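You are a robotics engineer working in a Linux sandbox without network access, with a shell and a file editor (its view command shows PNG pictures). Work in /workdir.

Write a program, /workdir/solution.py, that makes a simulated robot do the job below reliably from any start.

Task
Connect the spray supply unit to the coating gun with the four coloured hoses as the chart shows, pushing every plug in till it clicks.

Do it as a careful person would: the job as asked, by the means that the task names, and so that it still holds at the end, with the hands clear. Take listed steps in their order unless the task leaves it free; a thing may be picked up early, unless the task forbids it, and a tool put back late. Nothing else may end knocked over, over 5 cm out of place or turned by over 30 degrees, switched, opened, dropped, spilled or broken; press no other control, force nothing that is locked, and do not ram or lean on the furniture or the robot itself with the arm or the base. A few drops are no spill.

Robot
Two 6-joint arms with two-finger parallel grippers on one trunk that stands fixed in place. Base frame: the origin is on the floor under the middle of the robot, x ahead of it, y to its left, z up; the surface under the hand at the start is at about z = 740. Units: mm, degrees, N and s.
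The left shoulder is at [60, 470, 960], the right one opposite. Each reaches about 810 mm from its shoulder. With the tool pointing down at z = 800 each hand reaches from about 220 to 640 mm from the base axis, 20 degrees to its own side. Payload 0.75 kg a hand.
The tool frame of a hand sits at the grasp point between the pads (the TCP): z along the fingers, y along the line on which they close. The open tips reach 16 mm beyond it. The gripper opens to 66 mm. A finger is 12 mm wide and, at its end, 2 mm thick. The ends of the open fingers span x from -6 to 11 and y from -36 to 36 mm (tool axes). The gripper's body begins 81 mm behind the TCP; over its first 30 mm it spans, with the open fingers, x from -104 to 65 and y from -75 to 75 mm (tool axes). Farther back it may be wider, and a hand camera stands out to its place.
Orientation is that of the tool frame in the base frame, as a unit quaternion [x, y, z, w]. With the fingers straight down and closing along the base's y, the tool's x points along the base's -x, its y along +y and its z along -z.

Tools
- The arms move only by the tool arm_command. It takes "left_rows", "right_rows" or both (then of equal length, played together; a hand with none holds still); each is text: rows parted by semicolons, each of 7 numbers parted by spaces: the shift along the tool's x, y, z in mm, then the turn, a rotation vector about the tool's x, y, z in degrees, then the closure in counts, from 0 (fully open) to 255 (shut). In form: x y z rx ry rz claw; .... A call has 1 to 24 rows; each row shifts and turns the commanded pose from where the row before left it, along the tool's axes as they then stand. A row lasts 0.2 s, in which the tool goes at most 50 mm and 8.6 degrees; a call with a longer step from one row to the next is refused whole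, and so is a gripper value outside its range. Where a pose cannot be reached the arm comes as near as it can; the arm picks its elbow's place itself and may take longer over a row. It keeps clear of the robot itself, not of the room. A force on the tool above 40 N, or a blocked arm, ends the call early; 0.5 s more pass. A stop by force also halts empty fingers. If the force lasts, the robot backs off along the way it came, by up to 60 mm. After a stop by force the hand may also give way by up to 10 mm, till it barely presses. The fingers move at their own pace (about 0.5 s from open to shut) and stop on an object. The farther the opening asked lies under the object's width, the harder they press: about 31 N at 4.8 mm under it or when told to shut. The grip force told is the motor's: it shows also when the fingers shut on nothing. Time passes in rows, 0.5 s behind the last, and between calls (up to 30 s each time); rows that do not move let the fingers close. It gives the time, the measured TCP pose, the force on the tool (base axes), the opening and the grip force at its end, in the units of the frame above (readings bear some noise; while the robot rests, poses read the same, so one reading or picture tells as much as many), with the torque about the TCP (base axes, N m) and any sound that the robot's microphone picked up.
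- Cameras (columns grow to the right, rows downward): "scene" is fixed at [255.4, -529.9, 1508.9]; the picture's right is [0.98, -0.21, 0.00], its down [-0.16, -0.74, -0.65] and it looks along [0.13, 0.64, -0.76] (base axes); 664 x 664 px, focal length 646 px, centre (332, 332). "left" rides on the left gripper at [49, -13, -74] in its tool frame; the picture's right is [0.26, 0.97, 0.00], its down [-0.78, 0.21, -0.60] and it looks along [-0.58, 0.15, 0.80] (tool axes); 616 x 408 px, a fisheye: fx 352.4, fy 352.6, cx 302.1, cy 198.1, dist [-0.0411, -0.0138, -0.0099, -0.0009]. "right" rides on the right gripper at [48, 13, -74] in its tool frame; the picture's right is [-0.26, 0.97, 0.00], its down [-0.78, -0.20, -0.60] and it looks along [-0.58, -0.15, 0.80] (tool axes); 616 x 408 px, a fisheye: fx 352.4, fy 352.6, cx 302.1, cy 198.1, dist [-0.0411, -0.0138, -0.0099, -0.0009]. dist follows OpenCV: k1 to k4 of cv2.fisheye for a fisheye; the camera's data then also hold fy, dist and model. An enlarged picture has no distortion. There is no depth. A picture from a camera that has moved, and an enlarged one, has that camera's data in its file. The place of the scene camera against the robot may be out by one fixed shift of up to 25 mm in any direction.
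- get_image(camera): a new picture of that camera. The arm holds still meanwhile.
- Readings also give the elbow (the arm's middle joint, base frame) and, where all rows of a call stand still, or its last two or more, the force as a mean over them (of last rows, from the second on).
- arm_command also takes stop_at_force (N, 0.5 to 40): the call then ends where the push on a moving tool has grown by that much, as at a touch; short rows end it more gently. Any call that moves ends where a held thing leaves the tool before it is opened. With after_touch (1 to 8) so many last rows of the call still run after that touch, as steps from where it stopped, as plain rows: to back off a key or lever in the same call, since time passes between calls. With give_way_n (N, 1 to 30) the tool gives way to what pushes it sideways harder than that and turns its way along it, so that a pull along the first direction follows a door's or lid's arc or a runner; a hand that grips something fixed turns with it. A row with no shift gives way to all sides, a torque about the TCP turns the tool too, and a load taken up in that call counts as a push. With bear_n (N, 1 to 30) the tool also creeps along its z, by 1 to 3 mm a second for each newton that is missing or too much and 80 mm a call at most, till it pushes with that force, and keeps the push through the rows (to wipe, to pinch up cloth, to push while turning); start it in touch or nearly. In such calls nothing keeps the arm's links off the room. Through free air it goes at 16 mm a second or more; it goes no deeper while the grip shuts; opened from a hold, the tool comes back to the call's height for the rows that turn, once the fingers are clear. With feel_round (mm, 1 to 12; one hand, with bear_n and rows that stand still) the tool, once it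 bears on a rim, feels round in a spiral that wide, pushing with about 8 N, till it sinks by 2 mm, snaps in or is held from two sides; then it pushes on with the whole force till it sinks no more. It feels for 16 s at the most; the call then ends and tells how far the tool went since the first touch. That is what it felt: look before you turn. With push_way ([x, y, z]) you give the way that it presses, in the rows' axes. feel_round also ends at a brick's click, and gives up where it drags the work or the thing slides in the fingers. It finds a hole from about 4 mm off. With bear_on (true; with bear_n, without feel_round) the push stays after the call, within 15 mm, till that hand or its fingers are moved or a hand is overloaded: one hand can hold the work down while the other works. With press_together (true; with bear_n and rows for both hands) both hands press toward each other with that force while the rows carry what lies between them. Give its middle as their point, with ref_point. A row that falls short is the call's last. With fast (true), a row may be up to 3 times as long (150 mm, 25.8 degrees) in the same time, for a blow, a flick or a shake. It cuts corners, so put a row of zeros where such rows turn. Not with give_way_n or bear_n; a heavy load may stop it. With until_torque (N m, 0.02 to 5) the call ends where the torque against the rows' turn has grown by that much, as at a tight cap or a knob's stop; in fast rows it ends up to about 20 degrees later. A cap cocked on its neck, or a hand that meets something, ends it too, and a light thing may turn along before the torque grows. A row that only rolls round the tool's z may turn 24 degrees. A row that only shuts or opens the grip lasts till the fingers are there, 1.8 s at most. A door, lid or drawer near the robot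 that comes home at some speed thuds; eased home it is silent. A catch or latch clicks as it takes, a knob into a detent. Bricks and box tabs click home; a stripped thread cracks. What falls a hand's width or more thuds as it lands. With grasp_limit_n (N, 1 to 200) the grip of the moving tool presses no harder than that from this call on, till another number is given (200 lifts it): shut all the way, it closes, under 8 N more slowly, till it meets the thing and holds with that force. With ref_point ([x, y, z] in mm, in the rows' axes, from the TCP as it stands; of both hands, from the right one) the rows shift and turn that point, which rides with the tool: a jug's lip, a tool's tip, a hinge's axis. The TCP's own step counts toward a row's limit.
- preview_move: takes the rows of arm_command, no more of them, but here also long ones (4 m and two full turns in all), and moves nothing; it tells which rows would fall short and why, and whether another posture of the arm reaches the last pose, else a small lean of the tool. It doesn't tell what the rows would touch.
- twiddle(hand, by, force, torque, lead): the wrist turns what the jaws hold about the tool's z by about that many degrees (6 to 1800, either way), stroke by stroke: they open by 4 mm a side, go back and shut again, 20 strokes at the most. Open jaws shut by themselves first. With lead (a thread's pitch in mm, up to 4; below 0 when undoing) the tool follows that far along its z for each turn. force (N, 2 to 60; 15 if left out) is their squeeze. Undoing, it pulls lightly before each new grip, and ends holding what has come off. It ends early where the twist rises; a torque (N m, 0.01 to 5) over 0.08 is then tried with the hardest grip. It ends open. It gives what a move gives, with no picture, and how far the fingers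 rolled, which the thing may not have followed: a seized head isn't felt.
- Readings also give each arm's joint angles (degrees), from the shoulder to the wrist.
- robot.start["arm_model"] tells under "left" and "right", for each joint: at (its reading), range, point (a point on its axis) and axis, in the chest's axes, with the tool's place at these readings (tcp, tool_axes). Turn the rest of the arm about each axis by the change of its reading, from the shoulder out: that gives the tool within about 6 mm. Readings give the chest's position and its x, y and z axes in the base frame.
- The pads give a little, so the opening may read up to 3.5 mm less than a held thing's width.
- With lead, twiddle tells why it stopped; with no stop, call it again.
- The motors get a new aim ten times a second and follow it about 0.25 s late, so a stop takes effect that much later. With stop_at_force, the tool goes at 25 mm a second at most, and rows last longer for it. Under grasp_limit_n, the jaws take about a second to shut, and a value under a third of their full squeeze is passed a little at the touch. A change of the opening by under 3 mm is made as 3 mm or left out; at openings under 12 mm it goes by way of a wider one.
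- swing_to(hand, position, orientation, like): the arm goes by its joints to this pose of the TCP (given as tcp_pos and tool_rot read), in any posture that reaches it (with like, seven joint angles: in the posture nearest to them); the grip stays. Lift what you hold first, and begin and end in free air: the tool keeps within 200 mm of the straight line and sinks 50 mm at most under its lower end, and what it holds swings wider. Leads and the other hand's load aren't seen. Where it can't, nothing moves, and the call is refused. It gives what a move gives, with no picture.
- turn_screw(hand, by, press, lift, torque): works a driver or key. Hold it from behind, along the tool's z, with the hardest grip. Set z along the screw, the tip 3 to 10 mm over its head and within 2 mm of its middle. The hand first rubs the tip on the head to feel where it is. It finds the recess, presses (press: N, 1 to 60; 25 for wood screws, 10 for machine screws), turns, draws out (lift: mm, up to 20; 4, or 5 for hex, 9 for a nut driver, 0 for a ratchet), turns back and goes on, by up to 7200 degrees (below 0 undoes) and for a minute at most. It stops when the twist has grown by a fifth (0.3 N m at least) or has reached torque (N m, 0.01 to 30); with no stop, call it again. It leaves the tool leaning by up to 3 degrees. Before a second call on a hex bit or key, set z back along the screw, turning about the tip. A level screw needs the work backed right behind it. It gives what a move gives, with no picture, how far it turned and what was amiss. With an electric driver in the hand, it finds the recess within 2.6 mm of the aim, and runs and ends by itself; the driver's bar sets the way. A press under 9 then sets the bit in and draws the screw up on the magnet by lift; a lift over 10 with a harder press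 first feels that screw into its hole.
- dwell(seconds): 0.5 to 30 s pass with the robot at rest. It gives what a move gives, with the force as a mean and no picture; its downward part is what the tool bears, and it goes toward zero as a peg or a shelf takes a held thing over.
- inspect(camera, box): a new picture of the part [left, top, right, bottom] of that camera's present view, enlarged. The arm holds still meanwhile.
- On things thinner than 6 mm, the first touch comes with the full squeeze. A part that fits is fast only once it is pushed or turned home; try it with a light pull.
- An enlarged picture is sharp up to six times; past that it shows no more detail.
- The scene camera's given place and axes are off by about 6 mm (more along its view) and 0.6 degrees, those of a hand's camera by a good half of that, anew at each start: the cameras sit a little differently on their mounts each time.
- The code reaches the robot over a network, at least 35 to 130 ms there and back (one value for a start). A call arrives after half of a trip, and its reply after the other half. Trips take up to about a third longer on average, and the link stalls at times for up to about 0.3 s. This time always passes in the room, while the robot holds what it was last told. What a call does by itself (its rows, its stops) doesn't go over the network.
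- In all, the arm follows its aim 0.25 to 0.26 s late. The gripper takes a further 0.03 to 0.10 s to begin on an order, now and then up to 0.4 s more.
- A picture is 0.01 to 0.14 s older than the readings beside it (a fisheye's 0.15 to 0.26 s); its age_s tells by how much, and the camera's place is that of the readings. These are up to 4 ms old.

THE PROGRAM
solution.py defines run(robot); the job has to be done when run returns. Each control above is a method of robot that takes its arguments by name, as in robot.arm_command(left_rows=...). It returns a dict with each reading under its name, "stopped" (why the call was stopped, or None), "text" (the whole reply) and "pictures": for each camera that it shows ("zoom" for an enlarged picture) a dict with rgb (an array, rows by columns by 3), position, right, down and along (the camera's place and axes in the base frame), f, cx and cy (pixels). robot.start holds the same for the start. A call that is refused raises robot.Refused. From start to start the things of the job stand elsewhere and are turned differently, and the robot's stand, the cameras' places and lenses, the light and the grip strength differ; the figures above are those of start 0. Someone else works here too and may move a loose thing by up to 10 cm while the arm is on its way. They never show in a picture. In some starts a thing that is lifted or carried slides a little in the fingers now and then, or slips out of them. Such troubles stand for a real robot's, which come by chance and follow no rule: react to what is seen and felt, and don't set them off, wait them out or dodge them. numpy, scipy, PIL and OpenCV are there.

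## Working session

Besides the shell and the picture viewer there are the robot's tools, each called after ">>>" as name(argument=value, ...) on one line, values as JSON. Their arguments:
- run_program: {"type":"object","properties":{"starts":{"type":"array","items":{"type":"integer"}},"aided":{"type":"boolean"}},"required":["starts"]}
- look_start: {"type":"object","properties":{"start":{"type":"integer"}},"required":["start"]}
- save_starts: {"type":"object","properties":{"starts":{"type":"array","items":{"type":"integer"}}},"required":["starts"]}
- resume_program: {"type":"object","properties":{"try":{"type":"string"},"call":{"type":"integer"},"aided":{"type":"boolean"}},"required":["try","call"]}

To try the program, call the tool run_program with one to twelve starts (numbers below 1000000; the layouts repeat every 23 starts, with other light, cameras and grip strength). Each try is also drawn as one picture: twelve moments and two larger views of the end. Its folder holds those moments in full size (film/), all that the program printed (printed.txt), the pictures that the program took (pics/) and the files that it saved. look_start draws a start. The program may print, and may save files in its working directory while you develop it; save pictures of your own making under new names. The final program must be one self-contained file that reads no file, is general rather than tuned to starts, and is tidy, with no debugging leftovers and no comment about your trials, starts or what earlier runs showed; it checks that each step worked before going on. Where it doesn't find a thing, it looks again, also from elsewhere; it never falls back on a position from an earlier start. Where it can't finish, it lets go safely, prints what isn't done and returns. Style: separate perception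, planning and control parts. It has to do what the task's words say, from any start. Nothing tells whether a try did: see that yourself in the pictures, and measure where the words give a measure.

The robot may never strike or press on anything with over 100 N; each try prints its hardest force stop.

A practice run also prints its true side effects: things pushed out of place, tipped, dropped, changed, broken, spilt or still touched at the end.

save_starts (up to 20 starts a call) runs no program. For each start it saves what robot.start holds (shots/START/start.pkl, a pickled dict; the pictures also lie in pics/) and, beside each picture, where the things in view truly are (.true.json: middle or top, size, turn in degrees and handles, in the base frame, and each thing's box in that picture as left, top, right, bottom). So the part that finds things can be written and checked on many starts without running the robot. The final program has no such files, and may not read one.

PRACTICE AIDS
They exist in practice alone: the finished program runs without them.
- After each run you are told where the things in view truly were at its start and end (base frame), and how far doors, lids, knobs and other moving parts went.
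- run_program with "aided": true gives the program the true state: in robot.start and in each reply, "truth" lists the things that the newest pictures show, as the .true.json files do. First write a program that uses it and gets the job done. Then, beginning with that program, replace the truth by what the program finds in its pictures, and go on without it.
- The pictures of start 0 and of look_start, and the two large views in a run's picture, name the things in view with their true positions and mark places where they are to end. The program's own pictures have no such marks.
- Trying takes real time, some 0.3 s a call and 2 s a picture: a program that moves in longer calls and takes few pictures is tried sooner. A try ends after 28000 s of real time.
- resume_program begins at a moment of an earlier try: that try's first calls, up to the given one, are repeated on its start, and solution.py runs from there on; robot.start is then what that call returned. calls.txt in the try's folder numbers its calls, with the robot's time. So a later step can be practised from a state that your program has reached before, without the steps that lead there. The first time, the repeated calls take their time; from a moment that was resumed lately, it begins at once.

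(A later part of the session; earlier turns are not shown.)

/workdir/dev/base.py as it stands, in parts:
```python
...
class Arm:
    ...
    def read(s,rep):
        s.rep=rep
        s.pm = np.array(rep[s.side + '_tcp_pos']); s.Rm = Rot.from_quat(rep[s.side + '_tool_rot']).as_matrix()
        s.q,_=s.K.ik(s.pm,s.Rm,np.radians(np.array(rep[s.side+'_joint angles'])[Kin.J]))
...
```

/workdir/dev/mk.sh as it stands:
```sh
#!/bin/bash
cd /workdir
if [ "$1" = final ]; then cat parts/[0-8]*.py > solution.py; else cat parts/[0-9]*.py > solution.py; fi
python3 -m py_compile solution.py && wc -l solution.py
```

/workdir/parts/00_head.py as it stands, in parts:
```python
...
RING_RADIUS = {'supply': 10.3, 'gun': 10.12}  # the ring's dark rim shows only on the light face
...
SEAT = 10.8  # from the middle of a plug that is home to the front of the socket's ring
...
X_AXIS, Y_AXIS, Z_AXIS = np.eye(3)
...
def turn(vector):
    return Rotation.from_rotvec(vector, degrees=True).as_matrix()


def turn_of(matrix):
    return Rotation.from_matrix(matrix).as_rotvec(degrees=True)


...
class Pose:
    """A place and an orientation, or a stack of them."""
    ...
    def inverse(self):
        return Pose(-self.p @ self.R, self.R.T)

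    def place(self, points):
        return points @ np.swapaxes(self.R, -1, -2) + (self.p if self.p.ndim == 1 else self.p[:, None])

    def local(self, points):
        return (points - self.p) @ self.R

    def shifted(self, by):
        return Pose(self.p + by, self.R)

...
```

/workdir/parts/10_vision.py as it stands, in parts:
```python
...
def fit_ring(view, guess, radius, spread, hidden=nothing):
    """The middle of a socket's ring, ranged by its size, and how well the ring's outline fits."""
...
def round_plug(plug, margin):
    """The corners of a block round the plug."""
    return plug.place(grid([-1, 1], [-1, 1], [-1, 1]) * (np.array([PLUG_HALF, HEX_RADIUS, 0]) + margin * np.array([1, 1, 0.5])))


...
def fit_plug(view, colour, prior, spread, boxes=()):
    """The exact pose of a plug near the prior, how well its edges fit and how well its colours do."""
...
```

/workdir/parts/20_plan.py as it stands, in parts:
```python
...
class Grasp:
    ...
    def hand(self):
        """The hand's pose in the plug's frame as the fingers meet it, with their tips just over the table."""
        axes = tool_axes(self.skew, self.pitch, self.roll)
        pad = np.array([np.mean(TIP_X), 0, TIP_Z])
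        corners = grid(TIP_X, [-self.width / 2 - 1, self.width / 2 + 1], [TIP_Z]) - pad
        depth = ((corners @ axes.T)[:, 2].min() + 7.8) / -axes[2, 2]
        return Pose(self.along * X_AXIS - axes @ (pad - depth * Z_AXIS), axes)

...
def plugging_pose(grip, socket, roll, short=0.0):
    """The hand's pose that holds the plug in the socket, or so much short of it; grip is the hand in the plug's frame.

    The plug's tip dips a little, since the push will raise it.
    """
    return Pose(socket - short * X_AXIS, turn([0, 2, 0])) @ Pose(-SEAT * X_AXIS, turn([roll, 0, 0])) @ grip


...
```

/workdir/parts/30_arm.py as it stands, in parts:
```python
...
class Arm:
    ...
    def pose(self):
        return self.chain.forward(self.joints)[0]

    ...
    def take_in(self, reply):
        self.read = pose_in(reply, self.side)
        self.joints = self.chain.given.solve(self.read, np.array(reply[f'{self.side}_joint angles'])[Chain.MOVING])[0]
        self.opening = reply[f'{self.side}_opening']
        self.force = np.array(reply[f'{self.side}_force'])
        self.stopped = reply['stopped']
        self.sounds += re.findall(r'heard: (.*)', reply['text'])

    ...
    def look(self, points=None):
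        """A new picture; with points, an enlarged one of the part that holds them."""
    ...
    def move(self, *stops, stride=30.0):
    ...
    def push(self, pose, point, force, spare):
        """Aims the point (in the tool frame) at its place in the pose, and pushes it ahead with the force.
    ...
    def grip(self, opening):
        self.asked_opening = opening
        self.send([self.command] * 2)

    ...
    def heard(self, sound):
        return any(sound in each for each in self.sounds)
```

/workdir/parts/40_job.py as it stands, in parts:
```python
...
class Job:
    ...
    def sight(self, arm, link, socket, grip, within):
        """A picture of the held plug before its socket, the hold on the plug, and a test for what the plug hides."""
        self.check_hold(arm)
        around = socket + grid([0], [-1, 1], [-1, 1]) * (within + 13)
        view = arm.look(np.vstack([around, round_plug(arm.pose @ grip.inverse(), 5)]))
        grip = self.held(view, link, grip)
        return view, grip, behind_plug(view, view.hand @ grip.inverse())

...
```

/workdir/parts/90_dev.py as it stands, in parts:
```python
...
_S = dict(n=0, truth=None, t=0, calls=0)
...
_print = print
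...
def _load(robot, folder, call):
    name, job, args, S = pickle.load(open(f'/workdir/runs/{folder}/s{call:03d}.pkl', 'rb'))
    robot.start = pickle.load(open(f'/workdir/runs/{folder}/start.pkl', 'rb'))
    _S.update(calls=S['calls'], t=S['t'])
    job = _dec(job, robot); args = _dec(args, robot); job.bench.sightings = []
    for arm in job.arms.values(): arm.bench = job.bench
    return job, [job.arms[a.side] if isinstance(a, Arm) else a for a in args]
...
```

```bash
cd /workdir/dev; cat pushes.py; python3 pushes.py ../runs/023_* | tail -70 | cut -c1-170
```

```text
import sys,re,glob
from lay import *
def nums(s): return np.array(re.findall(r'-?\d+\.?\d*',s),float)
allp='-a' in sys.argv; n=ok=0
for d in [a for a in sys.argv[1:] if a!='-a']:
    s=int(d.split('start')[1]); b=truebench(s); L=open(d+'/log.txt').read().split('\n'); fit=None
    for i,l in enumerate(L):
        if 'fit_plug' in l: fit=l
        if 'CONNECT' in l: name=l.split('CONNECT')[1].split(); col=name[0]; idx=int(name[4])-1; unit=name[7]
        if 'PUSH' in l and fit:
            est=nums(fit.split(col)[1].split('head')[0]); so=nums(l.split('socket')[1])[:4]; grip=nums(l.split('grip')[1]); roll=nums(l.split('roll')[1])[0]
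            tr=''
            if 'TRUE' in fit:
                t=nums(fit.split('TRUE')[1])[:5]; off=est-t[:3]; hd=nums(fit.split('head')[1])[:2]
                tr='yawerr %.0f tilterr %.0f'%((t[3]-hd[0]+90)%180-90,t[4]-90-hd[1])+' serr %s'%(so[:3]-off-b.socket(unit,idx)).round(1)
            seq=[];out='-';side=''
            for m in L[i+1:]:
                if 'snap' in m: out='SNAP'
                if ' push ' in m:
                    v=nums(m.split('push')[1].split('dq')[0]); F=nums(m.split('F [')[1].split(']')[0]); side=m.split()[2]
                    seq.append((v[0],v[1],v[2],v[3],-F[0]))
                    if 'stopped' in m and out!='SNAP': out='STOP'
                elif 'relax' in m or 'PRINT' in m: break
            n+=1; ok+=out=='SNAP'
            if allp or out!='SNAP': print(s,col[0],unit[0],idx,side,l.split()[1],'roll',int(roll),'pitch',int(grip[4]),'sup',so[3],tr,out,' '.join('%d:%.1f,%.1f,%.1f/%.0f'%x for x in seq[-2:]))
print(ok,n)
3 r s 2 l #220 roll 1 pitch 25 sup 0.75 yawerr 0 tilterr 0 serr [-2.  -0.8 -0.2] STOP 13:-5.5,-0.1,0.4/26 18:-4.7,-0.2,1.3/-3
3 r s 2 l #229 roll 1 pitch 24 sup 0.75 yawerr 0 tilterr 0 serr [-1.7 -0.6  0.3] STOP 13:-5.1,-0.0,0.4/31 18:-4.8,-0.4,0.8/-4
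3 r s 2 l #238 roll 1 pitch 21 sup 0.76 yawerr 0 tilterr 0 serr [-1.1 -0.4 -0.3] STOP 13:-5.2,0.5,0.8/28 18:-4.9,0.2,1.2/-2
4 r s 2 l #47 roll 0 pitch 30 sup 0.83 yawerr -0 tilterr 0 serr [-1.7 -0.3 -0.1] STOP 13:-5.1,-0.2,0.2/26 18:-4.1,-0.5,1.1/-4
4 r s 2 l #56 roll 0 pitch 25 sup 0.83 yawerr 0 tilterr 0 serr [-1.6 -0.7 -0.2] STOP 13:-4.7,0.0,0.8/22 18:-4.3,-0.3,1.5/-1
4 r s 2 l #65 roll 0 pitch 21 sup 0.83 yawerr -0 tilterr 0 serr [-1.4 -0.8 -0.5] STOP 13:-5.2,-0.1,1.2/31 18:-4.4,-0.2,2.1/4
4 r s 2 l #74 roll 0 pitch 19 sup 0.82 yawerr -0 tilterr 1 serr [-1.  -0.2  0.1] STOP 13:-4.6,0.1,0.6/26 18:-3.0,0.4,2.2/5
4 r s 2 l #104 roll 0 pitch 30 sup 0.83 yawerr 0 tilterr -0 serr [-1.6 -1.  -0.3] STOP 13:-5.1,0.3,0.1/24 18:-4.5,0.0,0.9/0
4 r s 2 l #113 roll 0 pitch 24 sup 0.84 yawerr -0 tilterr 0 serr [-1.8 -0.9 -0.4] STOP 13:-4.9,-0.1,0.8/32 18:-4.3,0.0,1.5/4
4 r s 2 l #122 roll 0 pitch 21 sup 0.83 yawerr 0 tilterr 0 serr [-1.5 -0.5  0.3] STOP 13:-4.8,0.1,0.3/32 18:-4.0,-0.3,1.4/5
4 r s 2 l #131 roll 0 pitch 17 sup 0.84 yawerr -1 tilterr 0 serr [-0.8 -0.3 -0.4] STOP 13:-4.9,0.1,0.2/33 18:-2.5,0.2,1.8/-1
4 b s 0 l #176 roll 0 pitch 25 sup 0.81 yawerr 3 tilterr 0 serr [-1.  -1.  -0.6] STOP 18:-4.7,0.3,1.1/34 23:-3.4,0.5,1.7/-1
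4 b s 0 l #186 roll 0 pitch 18 sup 0.82 yawerr -2 tilterr 0 serr [-1.5 -0.6  0. ] STOP 13:-5.6,0.3,0.7/30 18:-4.2,0.5,1.6/1
4 w s 3 l #219 roll 5 pitch 21 sup 0.79 yawerr -0 tilterr -0 serr [-1.3 -0.8  0.3] STOP 18:-2.5,-0.1,1.1/34 23:-1.0,-0.1,1.9/-4
4 w s 3 l #230 roll 5 pitch 8 sup 0.79 yawerr 7 tilterr -1 serr [-0.7 -0.8 -0.7] STOP 7:-6.6,-0.4,1.3/26 13:-5.5,-0.2,1.9/1
4 w s 3 l #237 roll 5 pitch 8 sup 0.74 yawerr -2 tilterr -2 serr [-1.1 -0.9 -0.5] STOP 13:-5.5,0.5,0.6/29 18:-5.5,0.4,1.0/0
4 w s 3 l #245 roll 5 pitch 8 sup 0.74 yawerr -3 tilterr -1 serr [-1.1 -0.1 -0.7] STOP 13:-5.1,-0.1,1.9/32 18:-4.7,0.2,2.3/1
4 w s 3 l #281 roll 0 pitch 33 sup 0.78 yawerr 0 tilterr -0 serr [-1.6  0.   0.4] STOP 18:-2.1,0.3,1.4/36 23:-1.6,-0.0,1.6/-3
4 w s 3 l #292 roll 0 pitch 29 sup 0.77 yawerr 57 tilterr 0 serr [-1.5 -0.7 -0.6] STOP 13:-5.1,-0.7,0.6/32 18:-4.7,-1.1,1.1/-6
4 w s 3 l #301 roll 0 pitch 27 sup 0.78 yawerr 18 tilterr 1 serr [-1.7  0.  -0.1] STOP 18:-4.2,-0.2,0.9/37 23:-4.0,-0.4,1.0/-1
4 w s 3 l #311 roll 0 pitch 26 sup 0.79 yawerr -60 tilterr 0 serr [-1.5 -0.1 -0.5] STOP 13:-5.0,-0.1,0.3/31 18:-4.7,-0.3,0.8/-0
4 r s 2 l #341 roll 0 pitch 22 sup 0.81 yawerr 0 tilterr 0 serr [-1.6 -1.1  0.3] STOP 13:-5.2,-0.1,0.1/24 18:-3.5,-0.5,2.2/-0
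4 r s 2 l #350 roll 0 pitch 20 sup 0.83 yawerr -0 tilterr 1 serr [-1.2 -0.5  0.4] STOP 13:-5.0,-0.0,0.7/30 18:-3.3,-0.0,1.3/-0
4 r s 2 l #359 roll 0 pitch 17 sup 0.83 yawerr 0 tilterr 1 serr [-1.4 -0.3 -0.1] STOP 13:-4.7,-0.1,0.5/30 18:-3.9,-0.3,1.3/5
4 r s 2 l #368 roll 0 pitch 14 sup 0.82 yawerr 0 tilterr 1 serr [-1.  -0.7 -0.4] STOP 13:-4.8,-0.2,0.4/29 18:-2.7,-0.1,2.0/-2
7 b s 0 l #49 roll 5 pitch 22 sup 0.8 yawerr -1 tilterr 0 serr [-1.9 -0.7 -0.1] STOP 18:-3.0,-0.6,0.3/30 23:-0.7,-0.2,1.7/2
7 r s 2 l #84 roll -5 pitch 17 sup 0.82 yawerr -1 tilterr 0 serr [-1.2 -1.   0.3] STOP 18:-3.6,0.0,0.6/35 23:-3.1,0.3,1.4/-7
7 r s 2 l #94 roll -5 pitch 13 sup 0.83 yawerr 0 tilterr 1 serr [-1.2 -0.4 -0.3] STOP 18:-3.6,-0.5,0.6/26 23:-0.5,-0.1,2.2/-2
7 r s 2 l #105 roll -5 pitch 7 sup 0.84 yawerr 2 tilterr 1 serr [-2.3 -0.8  0.1] STOP 13:-7.4,-0.8,0.1/34 18:-7.7,-0.6,0.1/-3
7 r s 2 l #113 roll -5 pitch 8 sup 0.83 yawerr -1 tilterr 1 serr [-2.1 -0.7  0.2] STOP 13:-7.8,-0.5,-0.4/34 18:-7.7,-0.6,-0.3/-5
7 w s 3 l #144 roll 0 pitch 30 sup 0.81 yawerr -0 tilterr 1 serr [-1.9 -0.7 -0.3] STOP 18:-3.9,-0.2,0.8/32 23:-3.4,-0.4,1.2/-1
7 r s 2 l #184 roll 0 pitch 23 sup 0.83 yawerr -2 tilterr 0 serr [-1.2 -0.9  0. ] STOP 18:-3.5,-0.1,1.0/32 23:-1.3,0.2,2.5/-2
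7 r s 2 l #194 roll 0 pitch 20 sup 0.84 yawerr 0 tilterr 1 serr [-2.1 -0.6 -0.7] STOP 18:-4.2,0.1,1.1/28 23:-3.4,0.1,2.8/-4
7 r s 2 l #204 roll 0 pitch 21 sup 0.84 yawerr -1 tilterr 0 serr [-1.7 -0.8  0.2] STOP 18:-4.1,-0.4,0.2/32 23:-3.5,-0.4,0.6/-3
7 r s 2 l #214 roll 0 pitch 20 sup 0.84 yawerr -1 tilterr 0 serr [-1.6 -0.3  0.4] STOP 18:-4.7,0.1,0.9/30 23:-3.9,0.2,2.0/-5
7 r s 2 l #274 roll 0 pitch 24 sup 0.83 yawerr -1 tilterr 1 serr [-1.4 -0.2  0.3] STOP 18:-3.9,-0.2,0.9/34 23:-3.6,-0.0,1.1/-3
7 r s 2 l #284 roll 0 pitch 22 sup 0.84 yawerr -1 tilterr 0 serr [-1.5 -0.7  0.1] STOP 18:-4.0,-0.0,0.4/30 23:-3.6,-0.2,1.1/-4
7 r s 2 l #294 roll 0 pitch 20 sup 0.83 yawerr 0 tilterr 1 serr [-2.1 -1.1 -0.4] STOP 18:-3.7,-0.2,0.3/29 23:-3.1,-0.1,1.3/-4
7 b g 2 r #336 roll 1 pitch 27 sup 0.71 yawerr -40 tilterr -3 serr [-0.7  0.2  0.2] STOP 27:1.4,-1.0,2.8/34 31:8.4,-1.0,7.1/-8
8 r s 2 l #70 roll -5 pitch 21 sup 0.84 yawerr -0 tilterr -0 serr [-1.5 -0.1  0.4] STOP 13:-3.7,-0.4,0.1/19 18:-3.4,0.6,0.9/2
8 r s 2 l #79 roll -5 pitch 18 sup 0.85 yawerr -0 tilterr -0 serr [-2.2  0.4 -0.2] STOP 13:-5.1,-0.5,0.4/34 18:-4.4,0.0,1.4/1
8 r s 2 l #88 roll -5 pitch 16 sup 0.85 yawerr 0 tilterr 0 serr [-1.4  0.2  0.2] STOP 18:-5.1,-0.6,0.3/30 23:-4.5,-0.0,1.3/1
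8 r s 2 l #98 roll -5 pitch 16 sup 0.85 yawerr -1 tilterr -0 serr [-1.6 -0.4  0.2] STOP 18:-5.2,-0.7,2.1/36 23:-4.9,-0.0,2.7/-0
8 b s 0 l #127 roll 1 pitch 22 sup 0.85 yawerr -1 tilterr 0 serr [-2.1 -0.2  0.5] STOP 18:-2.7,-0.7,1.0/37 23:-2.6,-0.2,1.5/-4
8 b s 0 l #137 roll 1 pitch 15 sup 0.84 yawerr 1 tilterr -3 serr [-1.5 -0.4  0.2] STOP 13:-5.2,-1.0,0.6/22 18:-4.8,-0.7,2.0/1
8 b s 0 l #146 roll 1 pitch 15 sup 0.83 yawerr -2 tilterr -0 serr [-1.6  0.   0.2] STOP 13:-5.3,-0.5,0.1/31 18:-4.0,-0.3,1.6/-0
8 b s 0 l #155 roll 1 pitch 14 sup 0.84 yawerr 0 tilterr 0 serr [-1.5 -0.2 -0.1] STOP 13:-4.7,-0.4,0.2/25 18:-3.7,-0.2,1.4/-1
8 b s 0 l #187 roll 0 pitch 19 sup 0.85 yawerr -1 tilterr -0 serr [-1.3 -0.5  0.5] STOP 18:-2.5,-1.9,2.2/39 23:14.7,0.6,12.3/-1
8 w s 3 l #215 roll 0 pitch 30 sup 0.82 yawerr -0 tilterr 0 serr [-0.5  0.1 -0.2] STOP 18:-5.7,-1.5,1.0/32 23:-5.1,-0.6,1.9/1
8 w s 3 l #225 roll 0 pitch 26 sup 0.84 yawerr -0 tilterr -1 serr [-1.6 -0.3  0.4] STOP 18:-4.7,-0.8,0.5/24 23:-3.4,0.4,1.8/2
8 w s 3 l #235 roll 0 pitch 22 sup 0.83 yawerr 0 tilterr -0 serr [-2.1  0.   0. ] STOP 18:-4.5,-0.7,2.5/32 23:-2.4,0.5,4.8/4
8 w s 3 l #268 roll 0 pitch 30 sup 0.83 yawerr 0 tilterr -0 serr [-1.5 -0.8  0.2] STOP 23:-4.4,-0.9,0.7/35 27:-3.2,0.1,1.6/3
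8 w s 3 l #279 roll 0 pitch 22 sup 0.82 yawerr 1 tilterr -4 serr [-0.1  0.3 -0.4] STOP 13:-10.5,-2.1,-0.9/28 18:-9.4,-1.6,0.6/2
8 w s 3 l #287 roll 0 pitch 25 sup 0.83 yawerr 0 tilterr -3 serr [ 0.7 -0.2 -0.8] STOP 13:-7.0,-0.7,-0.1/24 18:-5.9,-0.1,1.6/2
8 w s 3 l #295 roll 0 pitch 27 sup 0.81 yawerr -1 tilterr 0 serr [-1.5  0.2  0.4] STOP 23:-3.7,-0.6,1.4/38 27:0.6,0.6,4.8/5
9 y s 1 l #81 roll 2 pitch 29 sup 0.78 yawerr 0 tilterr -0 serr [-2.2 -0.4  0. ] STOP 27:11.3,-0.6,7.3/32 31:13.4,0.2,7.7/1
9 y s 1 l #94 roll 2 pitch 44 sup 0.78 yawerr -1 tilterr 16 serr [-6.7 -1.4  0.8] STOP 18:0.5,-2.4,2.3/29 23:3.4,-3.4,4.3/3
9 y s 1 l #104 roll 2 pitch 49 sup 0.78 yawerr -5 tilterr 0 serr [-1.9 -0.3 -0.6] STOP 13:-8.0,-0.9,-1.0/31 18:-8.2,-0.5,-0.6/5
9 y s 1 l #112 roll 2 pitch 47 sup 0.76 yawerr 0 tilterr 0 serr [-1.6 -0.6  0.3] STOP 13:-8.3,-0.5,-1.4/31 18:-8.6,0.1,-1.0/4
9 b s 0 l #176 roll -5 pitch 18 sup 0.74 yawerr 1 tilterr -3 serr [-0.1 -0.3 -0.3] STOP 13:-6.5,-0.5,0.2/29 18:-5.5,0.1,1.3/3
9 b s 0 l #184 roll -5 pitch 22 sup 0.75 yawerr 1 tilterr 1 serr [-1.3 -0.8 -0.3] STOP 13:-5.0,-0.4,-0.3/30 18:-4.0,0.0,1.2/4
9 b s 0 l #193 roll -5 pitch 20 sup 0.75 yawerr -0 tilterr 0 serr [-1.7 -0.1 -0.2] STOP 13:-4.1,-0.3,0.0/36 18:-3.4,-0.1,1.0/2
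9 b s 0 l #202 roll -5 pitch 15 sup 0.74 yawerr -0 tilterr 0 serr [-1.   0.  -0.2] STOP 18:-4.1,-0.4,0.3/36 23:-2.5,0.0,1.8/-0
9 b s 0 l #236 roll -5 pitch 21 sup 0.75 yawerr -1 tilterr 0 serr [-1.4 -0.3 -0.3] STOP 13:-5.1,-0.2,-0.4/31 18:-3.2,0.4,0.7/2
9 b s 0 l #245 roll -5 pitch 16 sup 0.75 yawerr 2 tilterr 0 serr [-1.   0.   0.1] STOP 13:-4.5,-0.7,-0.4/35 18:-2.1,-0.1,1.0/3
9 b s 0 l #255 roll -5 pitch 11 sup 0.75 yawerr 2 tilterr 0 serr [-1.1 -0.6 -0.3] STOP 13:-4.4,-0.8,0.7/21 18:-3.8,-0.3,1.5/3
9 b s 0 l #264 roll -5 pitch 11 sup 0.74 yawerr -1 tilterr 1 serr [-1.2 -0.7  0.1] STOP 18:-3.9,-0.5,0.2/38 23:-3.0,0.2,1.5/1
9 w s 3 l #295 roll 1 pitch 30 sup 0.79 yawerr -1 tilterr -0 serr [-1.4 -0.6 -0.9] STOP 18:-4.9,-1.5,0.0/29 23:-3.7,-1.0,1.6/3
9 w s 3 l #305 roll 1 pitch 25 sup 0.77 yawerr 0 tilterr -0 serr [-2.  -0.2  0.2] STOP 23:-0.8,-0.5,2.2/29 27:0.2,0.3,3.4/3
23 221
```

```bash
cd /workdir; cat > parts/95_exp.py <<'E'
def experiment(robot):
    job, (arm, grip, socket, roll) = _load(robot, '023_start17', 63)
    home, plug = plugging_pose(grip, socket, roll), grip.local(np.zeros(3))
    _S['home'] = home
    arm.move(plugging_pose(grip, socket, roll, 15), stride=5.0)
    arm.move(plugging_pose(grip, socket, roll, 6.5), stride=3.0)
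    for n in (15, 22, 30):
        way = arm.read.R.T @ (arm.read.R @ arm.pose.R.T @ X_AXIS)
        r = robot.arm_command(left_rows=';'.join(['0 0 0 0 0 0 255'] * 6), bear_n=n, push_way=[float(x) for x in way])
        arm.take_in(r)
        _print(n, arm.pose.place(plug) - home.place(plug), turn_of(arm.pose.R @ home.R.T), r['text'])
        if arm.heard('snap'): break
    r = robot.get_image(camera='left'); _print([(o['name'], o['centre']) for o in r['truth'] if 'red hose plug' in o['name']])
E
dev/mk.sh
```

```text
1602 solution.py
```

>>> resume_program(try="023_start17", call=63, aided=true)

```text
start 17: the program ran to its end; ended at 100 s after 6 calls; force stops 3, the hardest at 40 N; side effects: sg red hose a is still touched; picture: runs/024_start17/film.png
truly, at the start (base frame, mm): blue spray hose middle [437.0, -92.0, 744.0]; blue hose plug middle [474.0, 162.0, 747.0], turned 0.0 degrees; blue hose plug middle [388.0, -345.0, 747.0], turned 174.0 degrees; yellow spray hose middle [307.0, -36.0, 745.0]; yellow hose plug middle [355.0, 205.0, 748.0], turned -29.0 degrees; yellow hose plug middle [342.0, -287.0, 747.0], turned -165.0 degrees; red spray hose middle [412.0, -72.0, 745.0]; red hose plug middle [404.0, 183.0, 747.0], turned -3.0 degrees; red hose plug middle [435.0, -328.0, 747.0], turned -175.0 degrees; white spray hose middle [322.0, 77.0, 744.0]; white hose plug middle [284.0, 329.0, 747.0], turned 2.0 degrees; white hose plug middle [392.0, -169.0, 747.0], turned -161.0 degrees; brass basket nut middle [512.0, -470.0, 746.0], turned 90.0 degrees; basket top plate middle [402.0, -550.0, 752.0], turned -90.0 degrees
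truly, at the end (base frame, mm): blue spray hose middle [437.0, -92.0, 744.0]; blue hose plug middle [474.0, 162.0, 747.0], turned 0.0 degrees; blue hose plug middle [388.0, -345.0, 747.0], turned 174.0 degrees; yellow spray hose middle [307.0, -36.0, 745.0]; yellow hose plug middle [351.0, 208.0, 749.0], turned -25.0 degrees; yellow hose plug middle [344.0, -287.0, 749.0], turned -165.0 degrees; red spray hose middle [398.0, -53.0, 750.0]; red hose plug middle [489.0, 121.0, 784.0], turned -91.0 degrees; white spray hose middle [322.0, 77.0, 744.0]; white hose plug middle [284.0, 329.0, 747.0], turned 2.0 degrees; white hose plug middle [389.0, -170.0, 749.0], turned -162.0 degrees; hose chart middle [743.0, 68.0, 885.0], turned -91.0 degrees; basket top plate middle [402.0, -550.0, 752.0], turned -90.0 degrees; brass basket nut middle [512.0, -525.0, 746.0], turned 90.0 degrees; brass basket nut middle [512.0, -470.0, 746.0], turned 90.0 degrees; brass basket nut middle [512.0, -580.0, 746.0], turned 90.0 degrees
st at 40 N
stopped in row 6 (left hand): the force on the tool passed its limit at 40 N (the readings are from after the stop); the commanded pose is now the measured one
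22 [-3.9 -0.5 -7.1] [1.2 3.7 1.2] t: 98.9
left_tcp_pos: [486.8, 122.7, 798.4]
left_tool_rot: [-0.027, 0.992, 0.007, 0.119]
left_force: [13.2, -12.6, 1.4]
left_mean force: [-14.87, 10.51, 1.87]
left_moment: [0.24, 0.24, 0.19]
left_opening: 15.9
left_gripper_force: 32.7
left_joint angles: [42.8, 44.3, 0.0, 73.6, -12.5, 53.4, 52.5]
left_elbow: [244.9, 299.0, 1133.2]
right_tcp_pos: [268.3, -501.4, 991.6]
right_tool_rot: [-0.006, 1.0, -0.007, 0.009]
right_force: [0.9, -0.9, -0.1]
right_mean force: [0.38, -1.21, 0.2]
right_moment: [0.1, 0.0, 0.0]
right_opening: 66.0
right_gripper_force: 0.1
right_joint angles: [-7.9, -27.7, 0.0, 129.7, -0.7, 76.9, -8.4]
right_elbow: [-26.0, -457.9, 1253.0]
left joints allow a turn about the tool's z of: [220.0, -120.0]
chest position: [-0.2, 0.2, 960.0]
chest axes: [[1.0, -0.0001, 0.0002], [0.0001, 1.0, 0.0], [-0.0002, 0.0, 1.0]]
stops so far: 2, the hardest at 40 N
stopped in row 4 (left hand): the force on the tool passed its limit at 40 N (the readings are from after the stop); the commanded pose is now the measured one
30 [-2.9 -0.6 -9.6] [1.7 5.2 1.4] t: 100.2
left_tcp_pos: [488.0, 122.4, 796.0]
left_tool_rot: [-0.028, 0.994, 0.012, 0.106]
left_force: [13.7, -12.6, 2.8]
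left_mean force: [-10.06, 7.03, 0.43]
left_moment: [0.3, 0.24, 0.11]
left_opening: 15.6
left_gripper_force: 33.1
left_joint angles: [42.5, 45.6, 0.0, 71.4, -11.4, 55.7, 51.5]
left_elbow: [248.9, 297.1, 1128.1]
right_tcp_pos: [268.3, -501.4, 991.6]
right_tool_rot: [-0.006, 1.0, -0.007, 0.009]
right_force: [0.1, -1.4, 0.0]
right_mean force: [0.56, -0.81, -0.11]
right_moment: [0.07, 0.0, 0.02]
right_opening: 66.0
right_gripper_force: 0.1
right_joint angles: [-7.9, -27.7, 0.0, 129.7, -0.7, 76.9, -8.4]
right_elbow: [-26.0, -457.9, 1253.0]
left joints allow a turn about the tool's z of: [220.0, -120.0]
chest position: [-0.2, 0.2, 960.0]
chest axes: [[1.0, 0.0, 0.0002], [0.0, 1.0, 0.0], [-0.0002, 0.0, 1.0]]
stops so far: 3, the hardest at 40 N
stopped in row 4 (left hand): the force on the tool passed its limit at 40 N (the readings are from after the stop); the commanded pose is now the measured one
[('red hose plug', [489.0, 121.0, 784.0]), ('red hose plug', [439.0, -296.0, 749.0])]
real 20 s from 16:31:17, sim 100 s, 69 calls {'arm_command': array([ 5. , 16.9]), 'get_image': array([1. , 2.5])}
```

```bash
cd /workdir; awk '$1>=62 && $1<=88 && $2==0 {printf "%d %d q", $1,$3; for(i=4;i<=9;i++) printf " %6.2f",$i; printf " | dq"; for(i=10;i<=15;i++) printf " %5.2f",$i; printf " | tau"; for(i=16;i<=21;i++) printf " %5.2f",$i;  printf " | F"; for(i=22;i<=24;i++) printf " %5.1f",$i; print ""}' runs/023_start17/raw.txt; cat dev/stiff.py | head -30; grep -n "def push" -A16 runs/022_start2/*.py 2>/dev/null | head -5; ls runs/022_start2 | grep -v "^[rvs][0-9]"
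```

```text
62 0 q  45.33  38.58  84.64 -16.98  45.70  58.32 | dq -0.07  0.67 -0.59 -0.01  0.39 -0.13 | tau -0.57  1.62  5.80  0.38  3.18  0.01 | F -13.5  13.3   1.9
64 0 q  44.26  40.30  80.89 -16.20  47.39  56.45 | dq -0.14  0.49 -0.43 -0.02  0.19 -0.43 | tau -0.15  2.08  6.39  0.51  3.53 -0.00 | F -15.7  13.7   1.5
65 0 q  43.69  41.07  79.19 -15.66  48.18  55.02 | dq -0.28  0.73 -0.77 -0.13  0.13 -0.30 | tau -0.19  1.77  6.37  0.50  3.75  0.03 | F -16.4  14.0   2.4
66 0 q  43.42  41.45  78.33 -15.08  48.74  54.76 | dq -0.98  0.17 -0.80 -1.03 -0.73 -0.12 | tau  1.82  3.32  7.41  1.35  4.04  0.09 | F -19.3  11.4   0.2
67 0 q  43.14  41.62  77.98 -14.55  48.81  54.13 | dq -1.44 -0.26 -0.99 -1.81 -1.06  0.49 | tau  3.92  4.80 10.07  1.99  5.62 -0.02 | F -27.0  12.7   0.2
68 1 q  42.98  41.63  77.44 -13.93  49.40  54.19 | dq -2.08 -1.27 -1.17 -2.18 -1.74 -0.14 | tau -0.12 -2.21 -1.81 -0.24 -0.71  0.06 | F   1.5  -1.0   3.0
69 0 q  42.97  41.62  77.47 -13.93  49.38  54.18 | dq  0.04 -0.47 -0.09 -0.21 -0.04 -0.06 | tau  0.27 -2.17 -4.50 -0.22 -2.22  0.13 | F  10.1  -9.4   0.9
70 0 q  44.60  41.60  78.71 -13.90  49.62  53.34 | dq  0.08  0.05 -0.22  0.44  0.75 -0.41 | tau  0.36 -1.49 -3.05 -0.17 -1.91  0.04 | F   5.7  -5.7  -0.3
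71 0 q  45.40  38.56  84.20 -17.61  45.70  58.16 | dq  0.11 -1.50  0.10  0.36  0.17 -0.12 | tau  0.45  0.28 -5.38 -0.33 -3.42  0.03 | F  15.6 -14.9  -6.0
73 0 q  43.66  40.31  80.09 -14.45  48.33  54.50 | dq -0.14  1.08 -1.20  0.42  0.85 -0.49 | tau -0.47  1.64  6.04  0.32  3.49 -0.02 | F -15.1  13.9   2.1
74 0 q  43.32  41.65  77.63 -13.95  49.92  53.82 | dq -0.45  1.05 -1.14  0.45  0.38 -0.98 | tau -0.27  1.28  7.39  0.51  4.66  0.07 | F -20.6  17.6   4.6
75 0 q  42.93  41.71  77.45 -13.26  49.57  53.05 | dq -1.28 -0.60 -0.94  0.14 -0.50 -1.06 | tau  3.28  1.17  3.42  1.13  2.11  0.06 | F -12.3   2.0   1.4
76 0 q  42.49  41.71  77.39 -12.23  49.25  52.15 | dq -1.64 -0.80 -1.61 -0.94 -0.24 -0.37 | tau  4.37  5.81  9.76  1.88  4.90 -0.00 | F -25.4  10.4  -3.2
77 1 q  42.25  41.74  77.05 -11.44  49.60  51.98 | dq -2.22 -1.05 -1.80 -1.62 -1.08 -0.61 | tau  0.10 -1.90 -1.19  0.01 -0.41  0.10 | F  -0.2  -0.2   2.9
78 0 q  42.32  41.72  76.88 -11.48  50.03  51.90 | dq -0.16 -0.22 -0.31  0.28 -0.15 -0.33 | tau -0.07 -0.09 -1.15  0.01 -0.47  0.12 | F   3.9  -3.5  -0.4
79 0 q  43.86  41.72  77.26 -11.13  51.08  50.87 | dq  0.03  0.28  0.23  0.55  0.35 -0.27 | tau -0.44 -2.30 -3.44 -0.39 -1.91  0.01 | F   6.6  -4.5   1.3
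80 0 q  44.60  39.63  81.67 -14.43  48.40  55.15 | dq  0.24 -1.87  0.91 -0.20 -0.63  0.69 | tau  0.80  0.09 -5.71 -0.17 -3.81  0.03 | F  16.0 -15.9  -6.1
82 0 q  44.24  40.04  81.19 -17.60  46.13  57.59 | dq -0.19  0.90 -0.71  0.42  0.13  0.09 | tau -0.72  0.00  3.29  0.21  2.54  0.06 | F  -8.6   8.5   4.1
83 0 q  43.81  40.91  79.49 -16.55  47.54  56.01 | dq -0.42  1.10 -0.97  0.27  0.25 -0.34 | tau  0.27  0.98  6.91  0.66  4.28  0.03 | F -20.0  15.9   4.8
84 0 q  43.31  40.96  79.43 -15.35  47.11  55.29 | dq -1.20 -0.68 -0.74 -0.23 -0.59 -0.59 | tau  3.42  1.61  2.47  1.05  1.27  0.00 | F  -8.6  -1.3  -0.6
85 0 q  43.05  40.96  79.27 -15.06  47.01  54.85 | dq -1.63 -0.90 -1.19 -0.94 -0.68  0.02 | tau  4.77  5.78  7.39  1.82  3.02 -0.17 | F -18.3   4.1  -5.8
86 0 q  42.69  40.93  79.23 -13.88  46.77  53.90 | dq -2.20 -1.08 -1.77 -1.61 -0.80  0.15 | tau  5.77  8.11 11.85  2.45  5.42 -0.08 | F -29.1  10.3  -6.5
87 1 q  42.61  40.96  78.89 -13.58  47.21  53.80 | dq -2.89 -1.37 -1.95 -1.72 -1.55 -0.17 | tau  0.63 -1.53 -0.51  0.05 -0.15  0.04 | F  -2.4   0.5   2.6
88 0 q  42.55  40.89  78.96 -13.35  47.18  53.60 | dq -0.01 -0.27 -0.23 -0.01  0.13  0.10 | tau -0.40  3.84  4.83  0.26  1.94 -0.02 | F  -8.1   7.7  -4.6
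from lay import *
def robust(A,y):
    w=np.ones(len(y))
    for _ in range(10):
        c=np.linalg.lstsq(A*w[:,None],y*w,rcond=None)[0]; r=y-A@c; s=1.5*np.median(abs(r)); w=1/np.sqrt(1+(r/s)**2)
    return c,s
def data(run,side,kind):
    a=np.loadtxt(f'/workdir/runs/{run}/raw.txt'); st=pickle.load(open(f'/workdir/runs/{run}/start.pkl','rb')); c=Chain(st,['left','right'][side])
    N=[]
    for l in open(f'/workdir/runs/{run}/log.txt'):
        if kind=='free' and ' move ' in l and float(l.split('open')[1])>18 or kind=='push' and ' push ' in l: N.append(int(l.split('#')[1].split()[0]))
    b=a[(a[:,1]==side)&(a[:,2]==0)&(np.abs(a[:,9:15]).max(1)<7)&np.isin(a[:,0],N)]
    J=np.array([c.forward(q)[1] for q in b[:,3:9]]); Jv=J[:,:3]/1000; Jw=J[:,3:]/200; F=b[:,21:24]; dq=b[:,9:15]
    M=np.array([np.linalg.lstsq(w.T,t-v.T@f,rcond=None)[0] for v,w,t,f in zip(Jv,Jw,b[:,15:21],F)])
    return Jv,Jw,F,M,dq,b
if __name__=='__main__':
  for run,side in (('022_start13',0),('022_start7',1),('022_start21',0)):
    Jv,Jw,F,M,dq,b=data(run,side,'free'); print(run,side,len(b),'M rms',M.std(0))
    JT=np.concatenate([Jv,Jw],1).transpose(0,2,1)
    for lam in (0,.1,.3,1,3,100):
        B=np.linalg.solve(JT.transpose(0,2,1)@JT+np.diag([0,0,0,1,1,1])*lam,JT.transpose(0,2,1))[:,:3]
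        A=np.concatenate([(B*dq[:,None])[...,:5],B[...,1:3]],2).reshape(-1,7); k,s=robust(A,-F.ravel()); print(' ',lam,k,'res %.2f'%s)
    for j in range(6):
        k,s=robust(np.c_[dq,np.ones(len(b))],-b[:,15+j]); print('   tau',j,k,'res %.2f'%s)
  Jv,Jw,F,M,dq,b=data('022_start21',0,'push')
  for r in zip(b[:14,0],dq,F,M): print(*r)
1017:    def push(self, pose, force, point):
1018-        """Aims at the pose and pushes ahead with the point (in the tool frame), allowing for how the joints give."""
1019-        joints = self.chain.solve(pose, self.joints)[0]
1020-        slopes = self.chain.forward(joints)[1]
1021-        ways = np.sign(np.linalg.solve(slopes, np.r_[force * X_AXIS, 0, 0, 0]))
calls.txt
film
film.png
log.txt
pics
printed.txt
raw.txt
solution.py
start.pkl
```

```bash
cd /workdir/dev; python3 stiff.py | cut -c1-200; sed -n 1017,1027p ../runs/022_start2/solution.py; grep -n "def push_home" -A24 ../runs/022_start2/solution.py | cut -d- -f2-
```

```text
022_start13 0 32 M rms [0.27 0.25 0.16]
  0 [ 0.3   2.    3.91  1.32  0.6   0.3  -1.12] res 1.50
  0.1 [ 0.13  2.11  4.46  1.03  1.36  0.35 -1.21] res 1.76
  0.3 [ 0.57  2.08  5.52  0.17  2.23  0.41 -1.44] res 1.71
  1 [ 1.11  1.91  7.6   0.29  3.84  0.34 -1.99] res 1.74
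  3 [ 1.37  1.82  8.36  0.81  4.94  0.29 -1.8 ] res 1.96
  100 [ 1.71  1.76  8.62  1.21  5.28  0.4  -1.4 ] res 2.16
   tau 0 [-0.28 -0.23 -0.52  0.66 -0.31  0.78 -0.05] res 0.23
   tau 1 [ 0.25  1.3   2.13 -0.43 -0.83 -0.57 -0.14] res 0.33
   tau 2 [-3.62 -0.73  6.53  0.1   0.26 -2.51 -0.87] res 0.71
   tau 3 [ 0.13  0.07  0.39 -0.02  0.05 -0.23  0.12] res 0.08
   tau 4 [-1.43 -1.04  3.34 -0.23  0.72 -1.33 -0.9 ] res 0.29
   tau 5 [ 0.01 -0.03 -0.03  0.12 -0.01  0.12  0.02] res 0.02
022_start7 1 54 M rms [0.24 0.3  0.1 ]
  0 [-0.09  2.47  2.13 -1.61 -0.28  0.02 -0.11] res 3.40
  0.1 [-0.1   2.6   2.38 -0.07 -0.24 -0.09 -0.06] res 3.71
  0.3 [ 0.09  2.78  2.81  0.38 -0.24 -0.16 -0.13] res 4.02
  1 [ 0.17  2.65  3.57  0.28 -0.09  0.07 -0.14] res 4.33
  3 [ 0.12  2.28  4.37  0.16  0.23  0.45 -0.13] res 5.14
  100 [ 0.03  1.92  5.41  0.05  0.58  0.77 -0.32] res 5.17
   tau 0 [ 1.15  0.11 -0.29  0.07 -0.19 -1.02 -0.09] res 0.36
   tau 1 [ 0.62  1.6   3.11 -1.84  1.07 -0.63 -0.28] res 0.53
   tau 2 [ 0.12 -1.02  6.77 -1.65  2.05  1.67 -1.04] res 1.28
   tau 3 [-0.45  0.06  0.03  0.43  0.08  0.72 -0.04] res 0.22
   tau 4 [-0.91 -1.36  2.9  -0.86  1.35  1.01 -0.46] res 0.68
   tau 5 [-0.05 -0.02  0.03  0.04  0.04  0.06 -0.  ] res 0.04
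022_start21 0 38 M rms [0.19 0.22 0.12]
  0 [-0.31  3.18  2.13 -0.34 -0.5   0.54  0.68] res 2.41
  0.1 [-0.34  3.29  2.32 -0.45 -0.67  0.56  0.8 ] res 2.82
  0.3 [-0.09  3.26  2.67  0.59 -0.46  0.59  0.76] res 2.98
  1 [0.44 2.79 3.96 1.38 1.8  0.57 0.4 ] res 3.08
  3 [0.98 2.18 5.65 2.11 4.51 0.66 0.17] res 3.09
  100 [1.62 2.04 6.55 3.1  4.9  0.75 0.29] res 3.43
   tau 0 [ 0.49 -0.12 -0.44 -0.52 -0.54  0.07 -0.24] res 0.53
   tau 1 [-0.49  1.26  2.28 -0.99  0.99 -0.54  0.56] res 0.59
   tau 2 [ 0.7  -0.9   4.55 -2.54  2.85 -3.13  0.98] res 1.59
   tau 3 [-0.14  0.12  0.05  0.25  0.42 -0.1   0.16] res 0.19
   tau 4 [ 1.89 -0.97  2.16 -1.45  1.68 -2.07  0.22] res 0.65
   tau 5 [-0.09 -0.04 -0.07  0.09 -0.06  0.08  0.02] res 0.03
40.0 [-0.78  0.39 -0.65 -0.43 -0.67 -0.44] [-22.6  13.2   3.6] [-0.22 -0.19  0.11]
41.0 [-1.13  0.18 -0.77 -0.98 -1.06 -0.33] [-19.    7.4   3.9] [0.15 0.62 0.14]
42.0 [-1.51  0.06 -0.69 -1.33 -1.47 -0.49] [-30.1  13.7   5.3] [-0.16 -0.05  0.06]
43.0 [-1.88  0.22 -1.03 -1.75 -1.55 -0.54] [-26.7   8.    7.7] [0.43 0.53 0.12]
44.0 [-1.95  0.   -0.77 -1.87 -1.47 -0.23] [-33.1  11.1   5.3] [0.07 0.47 0.2 ]
88.0 [-0.48  0.72 -0.75 -0.56 -0.4  -0.18] [-20.8   9.3   5.2] [-0.23 -0.15 -0.13]
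89.0 [-0.73  0.48 -0.88 -0.8  -0.74  0.18] [-19.8   6.    4.9] [0.13 0.35 0.24]
90.0 [-0.95  0.48 -1.13 -1.06 -0.76  0.14] [-26.4   7.    7.7] [0.19 0.34 0.15]
91.0 [-1.18  0.44 -1.16 -1.41 -0.96  0.22] [-29.7   9.9   5.3] [-0.2   0.02 -0.16]
92.0 [-1.41  0.31 -1.16 -1.13 -1.08 -0.15] [-29.7   7.4   8.2] [0.09 0.4  0.24]
93.0 [-1.54  0.29 -1.23 -1.68 -1.09  0.39] [-34.8   8.9   6.7] [-0.06  0.17 -0.11]
114.0 [-0.53  0.45 -0.43 -0.06 -0.87 -0.1 ] [-25.2  10.4   5.7] [-0.14 -0.28  0.06]
115.0 [-0.9   0.23 -0.74 -0.23 -1.26 -0.06] [-25.1  10.2   4.4] [-0.02  0.32  0.09]
116.0 [-1.25  0.17 -0.92 -0.38 -1.45 -0.48] [-26.1   7.6   6.8] [0.05 0.55 0.11]
    def push(self, pose, force, point):
        """Aims at the pose and pushes ahead with the point (in the tool frame), allowing for how the joints give."""
        joints = self.chain.solve(pose, self.joints)[0]
        slopes = self.chain.forward(joints)[1]
        ways = np.sign(np.linalg.solve(slopes, np.r_[force * X_AXIS, 0, 0, 0]))
        torques = slopes.T @ np.r_[X_AXIS, np.cross(pose.R @ point, X_AXIS) / Chain.HAND_LENGTH] * force / 1000
        torques[1:3] *= min(1, 18 / abs(force))
        self.send([self.command_for(joints + self.lags.expected(ways) + torques / self.STIFFNESS)])

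    def travel(self, goal, boxes):
        self.move(*route(self.chain, self.pose, goal, max(self.opening, self.asked_opening), boxes))
1292:    def push_home(self, arm, grip, socket, roll):
        """Sets the plug's tip into the socket and pushes ever harder. Returns whether it clicked."""
        home, trim = plugging_pose(grip, socket, roll), np.zeros(3)
        arm.move(plugging_pose(grip, socket, roll, 20), stride=5.0)
        arm.move(plugging_pose(grip, socket, roll, 12), stride=5.0)
        arm.heard('snap')
        for force in (7, 16, 24, 30, 36, 42):
            off = arm.pose.p - home.p
            if force > 24 and off[0] < -7:
                break
            trim = np.clip(trim - 0.7 * off * [0, 1, 1], -3, 3)
            arm.push(home.shifted(max(off[0] + 1.2, -6) * X_AXIS + trim), force, grip.local(np.zeros(3)))
            if arm.stopped or any('snap' in sound for sound in arm.sounds):
                break
        arm.relax()
        return arm.heard('snap')

    # ----- The whole job

    def connect(self, link):
        if link.plug is None:
            self.survey([link])
        if link.plug is None:
            raise Setback('the plug was not found')
        first = self.plan(link, np.zeros((0, 3)))
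```

```bash
cd /workdir; cat > parts/95_exp.py <<'E'
def experiment(robot):
    job, (arm, grip, socket, roll) = _load(robot, '023_start17', 63)
    link = [l for l in job.links if l.colour == 'red' and l.unit == 'supply'][0]
    def state(tag):
        nonlocal grip
        v = arm.look(round_plug(arm.pose @ grip.inverse(), 8)); 
        pl, su, ma = fit_plug(v, 'red', v.hand @ grip.inverse(), [4, 0.7, 3, 3, 8])
        loc = v.hand.inverse() @ pl
        tr = min([o for o in v.picture['_truth'] if o['name'] == 'red hose plug'], key=lambda o: np.linalg.norm(o['centre'] - pl.p))
        _print(tag, 'off', arm.pose.place(plug) - home.place(plug), turn_of(arm.pose.R @ home.R.T), 'F', arm.force, 'inhand', loc.p, '%.1f' % np.degrees(np.arcsin(loc.R[2, 0])), 'true', tr['centre'], tr['tilt'], arm.sounds)
    for forces in ((16, 22, 28, 34), (24, 30), (30, 36)):
        home, plug = plugging_pose(grip, socket, roll), grip.local(np.zeros(3))
        _S['home'] = home
        arm.move(plugging_pose(grip, socket, roll, 15), stride=5.0)
        arm.move(plugging_pose(grip, socket, roll, 6.5), stride=3.0)
        arm.sounds.clear(); state('start')
        for f in forces:
            arm.push(home.shifted(-2 * X_AXIS), plug, f, False)
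            state('%d %s' % (f, 'stop' if arm.stopped else ''))
            if arm.heard('snap'): break
        for f in (12, 20, 28, 34):
            short = home.place(plug)[0] - arm.pose.place(plug)[0]
            if short < 5.5: arm.push(home.shifted(-(short + 2) * X_AXIS), plug, -f, False); _print('  pull', f, arm.sounds)
        arm.move(plugging_pose(grip, socket, roll, 28), stride=10.0)
        view, grip, hidden = job.sight(arm, link, socket, grip, 6)
        socket = fit_ring(view, socket, RING_RADIUS['supply'], [3, 6, 6], hidden)[0]
E
dev/mk.sh
```

```text
1615 solution.py
```

>>> resume_program(try="023_start17", call=63, aided=true)

```text
start 17: the program ran to its end; ended at 124 s after 35 calls; force stops 8, the hardest at 42 N; side effects: sg red hose a is still touched; picture: runs/025_start17/film.png
truly, at the start (base frame, mm): blue spray hose middle [437.0, -92.0, 744.0]; blue hose plug middle [474.0, 162.0, 747.0], turned 0.0 degrees; blue hose plug middle [388.0, -345.0, 747.0], turned 174.0 degrees; yellow spray hose middle [307.0, -36.0, 745.0]; yellow hose plug middle [355.0, 205.0, 748.0], turned -29.0 degrees; yellow hose plug middle [342.0, -287.0, 747.0], turned -165.0 degrees; red spray hose middle [412.0, -72.0, 745.0]; red hose plug middle [404.0, 183.0, 747.0], turned -3.0 degrees; red hose plug middle [435.0, -328.0, 747.0], turned -175.0 degrees; white spray hose middle [322.0, 77.0, 744.0]; white hose plug middle [284.0, 329.0, 747.0], turned 2.0 degrees; white hose plug middle [392.0, -169.0, 747.0], turned -161.0 degrees; brass basket nut middle [512.0, -470.0, 746.0], turned 90.0 degrees; basket top plate middle [402.0, -550.0, 752.0], turned -90.0 degrees
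truly, at the end (base frame, mm): blue spray hose middle [437.0, -92.0, 744.0]; blue hose plug middle [474.0, 162.0, 747.0], turned 0.0 degrees; blue hose plug middle [388.0, -345.0, 747.0], turned 174.0 degrees; yellow spray hose middle [307.0, -36.0, 745.0]; yellow hose plug middle [351.0, 208.0, 749.0], turned -25.0 degrees; yellow hose plug middle [344.0, -287.0, 749.0], turned -165.0 degrees; red spray hose middle [386.0, -50.0, 759.0]; red hose plug middle [467.0, 122.0, 791.0], turned -93.0 degrees; white spray hose middle [319.0, 76.0, 744.0]; white hose plug middle [284.0, 329.0, 747.0], turned 2.0 degrees; white hose plug middle [388.0, -170.0, 749.0], turned -159.0 degrees; hose chart middle [743.0, 68.0, 885.0], turned -91.0 degrees; basket top plate middle [402.0, -550.0, 752.0], turned -90.0 degrees; brass basket nut middle [512.0, -525.0, 746.0], turned 90.0 degrees; brass basket nut middle [512.0, -470.0, 746.0], turned 90.0 degrees; brass basket nut middle [512.0, -580.0, 746.0], turned 90.0 degrees
start off [-9.2  0.2 -0.2] [ 0.1  0.4 -0. ] F [-17.2  15.6   2.1] inhand [ 0.8  0.1 12.3] 21.2 true [485.0, 122.0, 791.0] 87 []
16 stop off [-4.2 -0.4 -0. ] [-0.5  1.   1.2] F [ 3.4 -3.3  3.2] inhand [ 0.7  0.1 12.3] 20.9 true [489.0, 122.0, 791.0] 87 []
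22 stop off [-1.8 -0.2  0.9] [-0.4  0.9  1.3] F [ 9.5 -8.6  2.3] inhand [ 2.1  0.1 12.3] 22.8 true [491.0, 122.0, 792.0] 85 []
28 stop off [ 1.9 -0.   1.2] [-1.   0.6  1.4] F [ 0.8 -0.2  1.7] inhand [ 5.6 -0.1 11.2] 21.0 true [492.0, 122.0, 792.0] 84 []
34 stop off [7.8 0.5 5.1] [-1.4  0.   1.4] F [-0.8  2.7 -1.8] inhand [ 8.4 -0.1 15.1] 16.5 true [493.0, 122.0, 791.0] 86 ['snap']
  pull 12 ['snap']
  pull 20 ['snap', 'pop']
start off [-9.4 -0.1  0. ] [0.1 0.4 0.1] F [-20.   16.1   4. ] inhand [ 9.9 -0.  14.7] 15.2 true [484.0, 122.0, 790.0] 89 []
24 stop off [-5.  -0.2  0.3] [-0.2  0.7  0.7] F [ 8.3 -7.9  4.8] inhand [ 9.9 -0.  14.7] 15.5 true [489.0, 122.0, 791.0] 88 []
30 stop off [-5.1 -0.2  0.4] [-0.2  0.7  0.7] F [-1.9  1.7  1.3] inhand [ 9.9 -0.  14.7] 15.5 true [489.0, 122.0, 791.0] 88 []
  pull 12 []
start off [-8.8 -0.4  0.9] [0.1 0.2 0.3] F [-21.8  17.3   3.6] inhand [10.1 -0.  14.5] 18.4 true [485.0, 122.0, 792.0] 86 []
30 stop off [-4.7 -0.3  1.1] [-0.3  0.7  0.6] F [ 7.7 -7.1  4.7] inhand [10.3 -0.  14.4] 19.5 true [489.0, 122.0, 792.0] 84 []
36 stop off [-4.8 -0.3  1.3] [-0.3  0.7  0.7] F [-2.7  2.4  2.2] inhand [10.9 -0.  14. ] 17.4 true [489.0, 122.0, 792.0] 84 []
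  pull 12 []
real 95 s from 16:36:03, sim 124 s, 98 calls {'arm_command': array([21., 64.]), 'inspect': array([14. , 25.8])}
```

```bash
cd /workdir; python3 - <<'E'
p='parts/95_exp.py'; s=open(p).read()
s=s.replace("    for forces in ((16, 22, 28, 34), (24, 30), (30, 36)):\n","""    for dip, dz, forces in ((-2, 0, (12, 16, 20, 24)), (-2, -1, (20, 24)), (-4, 0, (16, 20, 24)), (0, -1, (16, 20, 24))):
        _print('dip', dip, dz)
        def plugging_pose(grip, socket, roll, short=0.0):
            return Pose(socket - short * X_AXIS + dz * Z_AXIS, turn([0, dip, 0])) @ Pose(-SEAT * X_AXIS, turn([roll, 0, 0])) @ grip
""")
s=s.replace("_print('  pull', f, arm.sounds)","pass")
open(p,'w').write(s)
E
dev/mk.sh
```

```text
1618 solution.py
```

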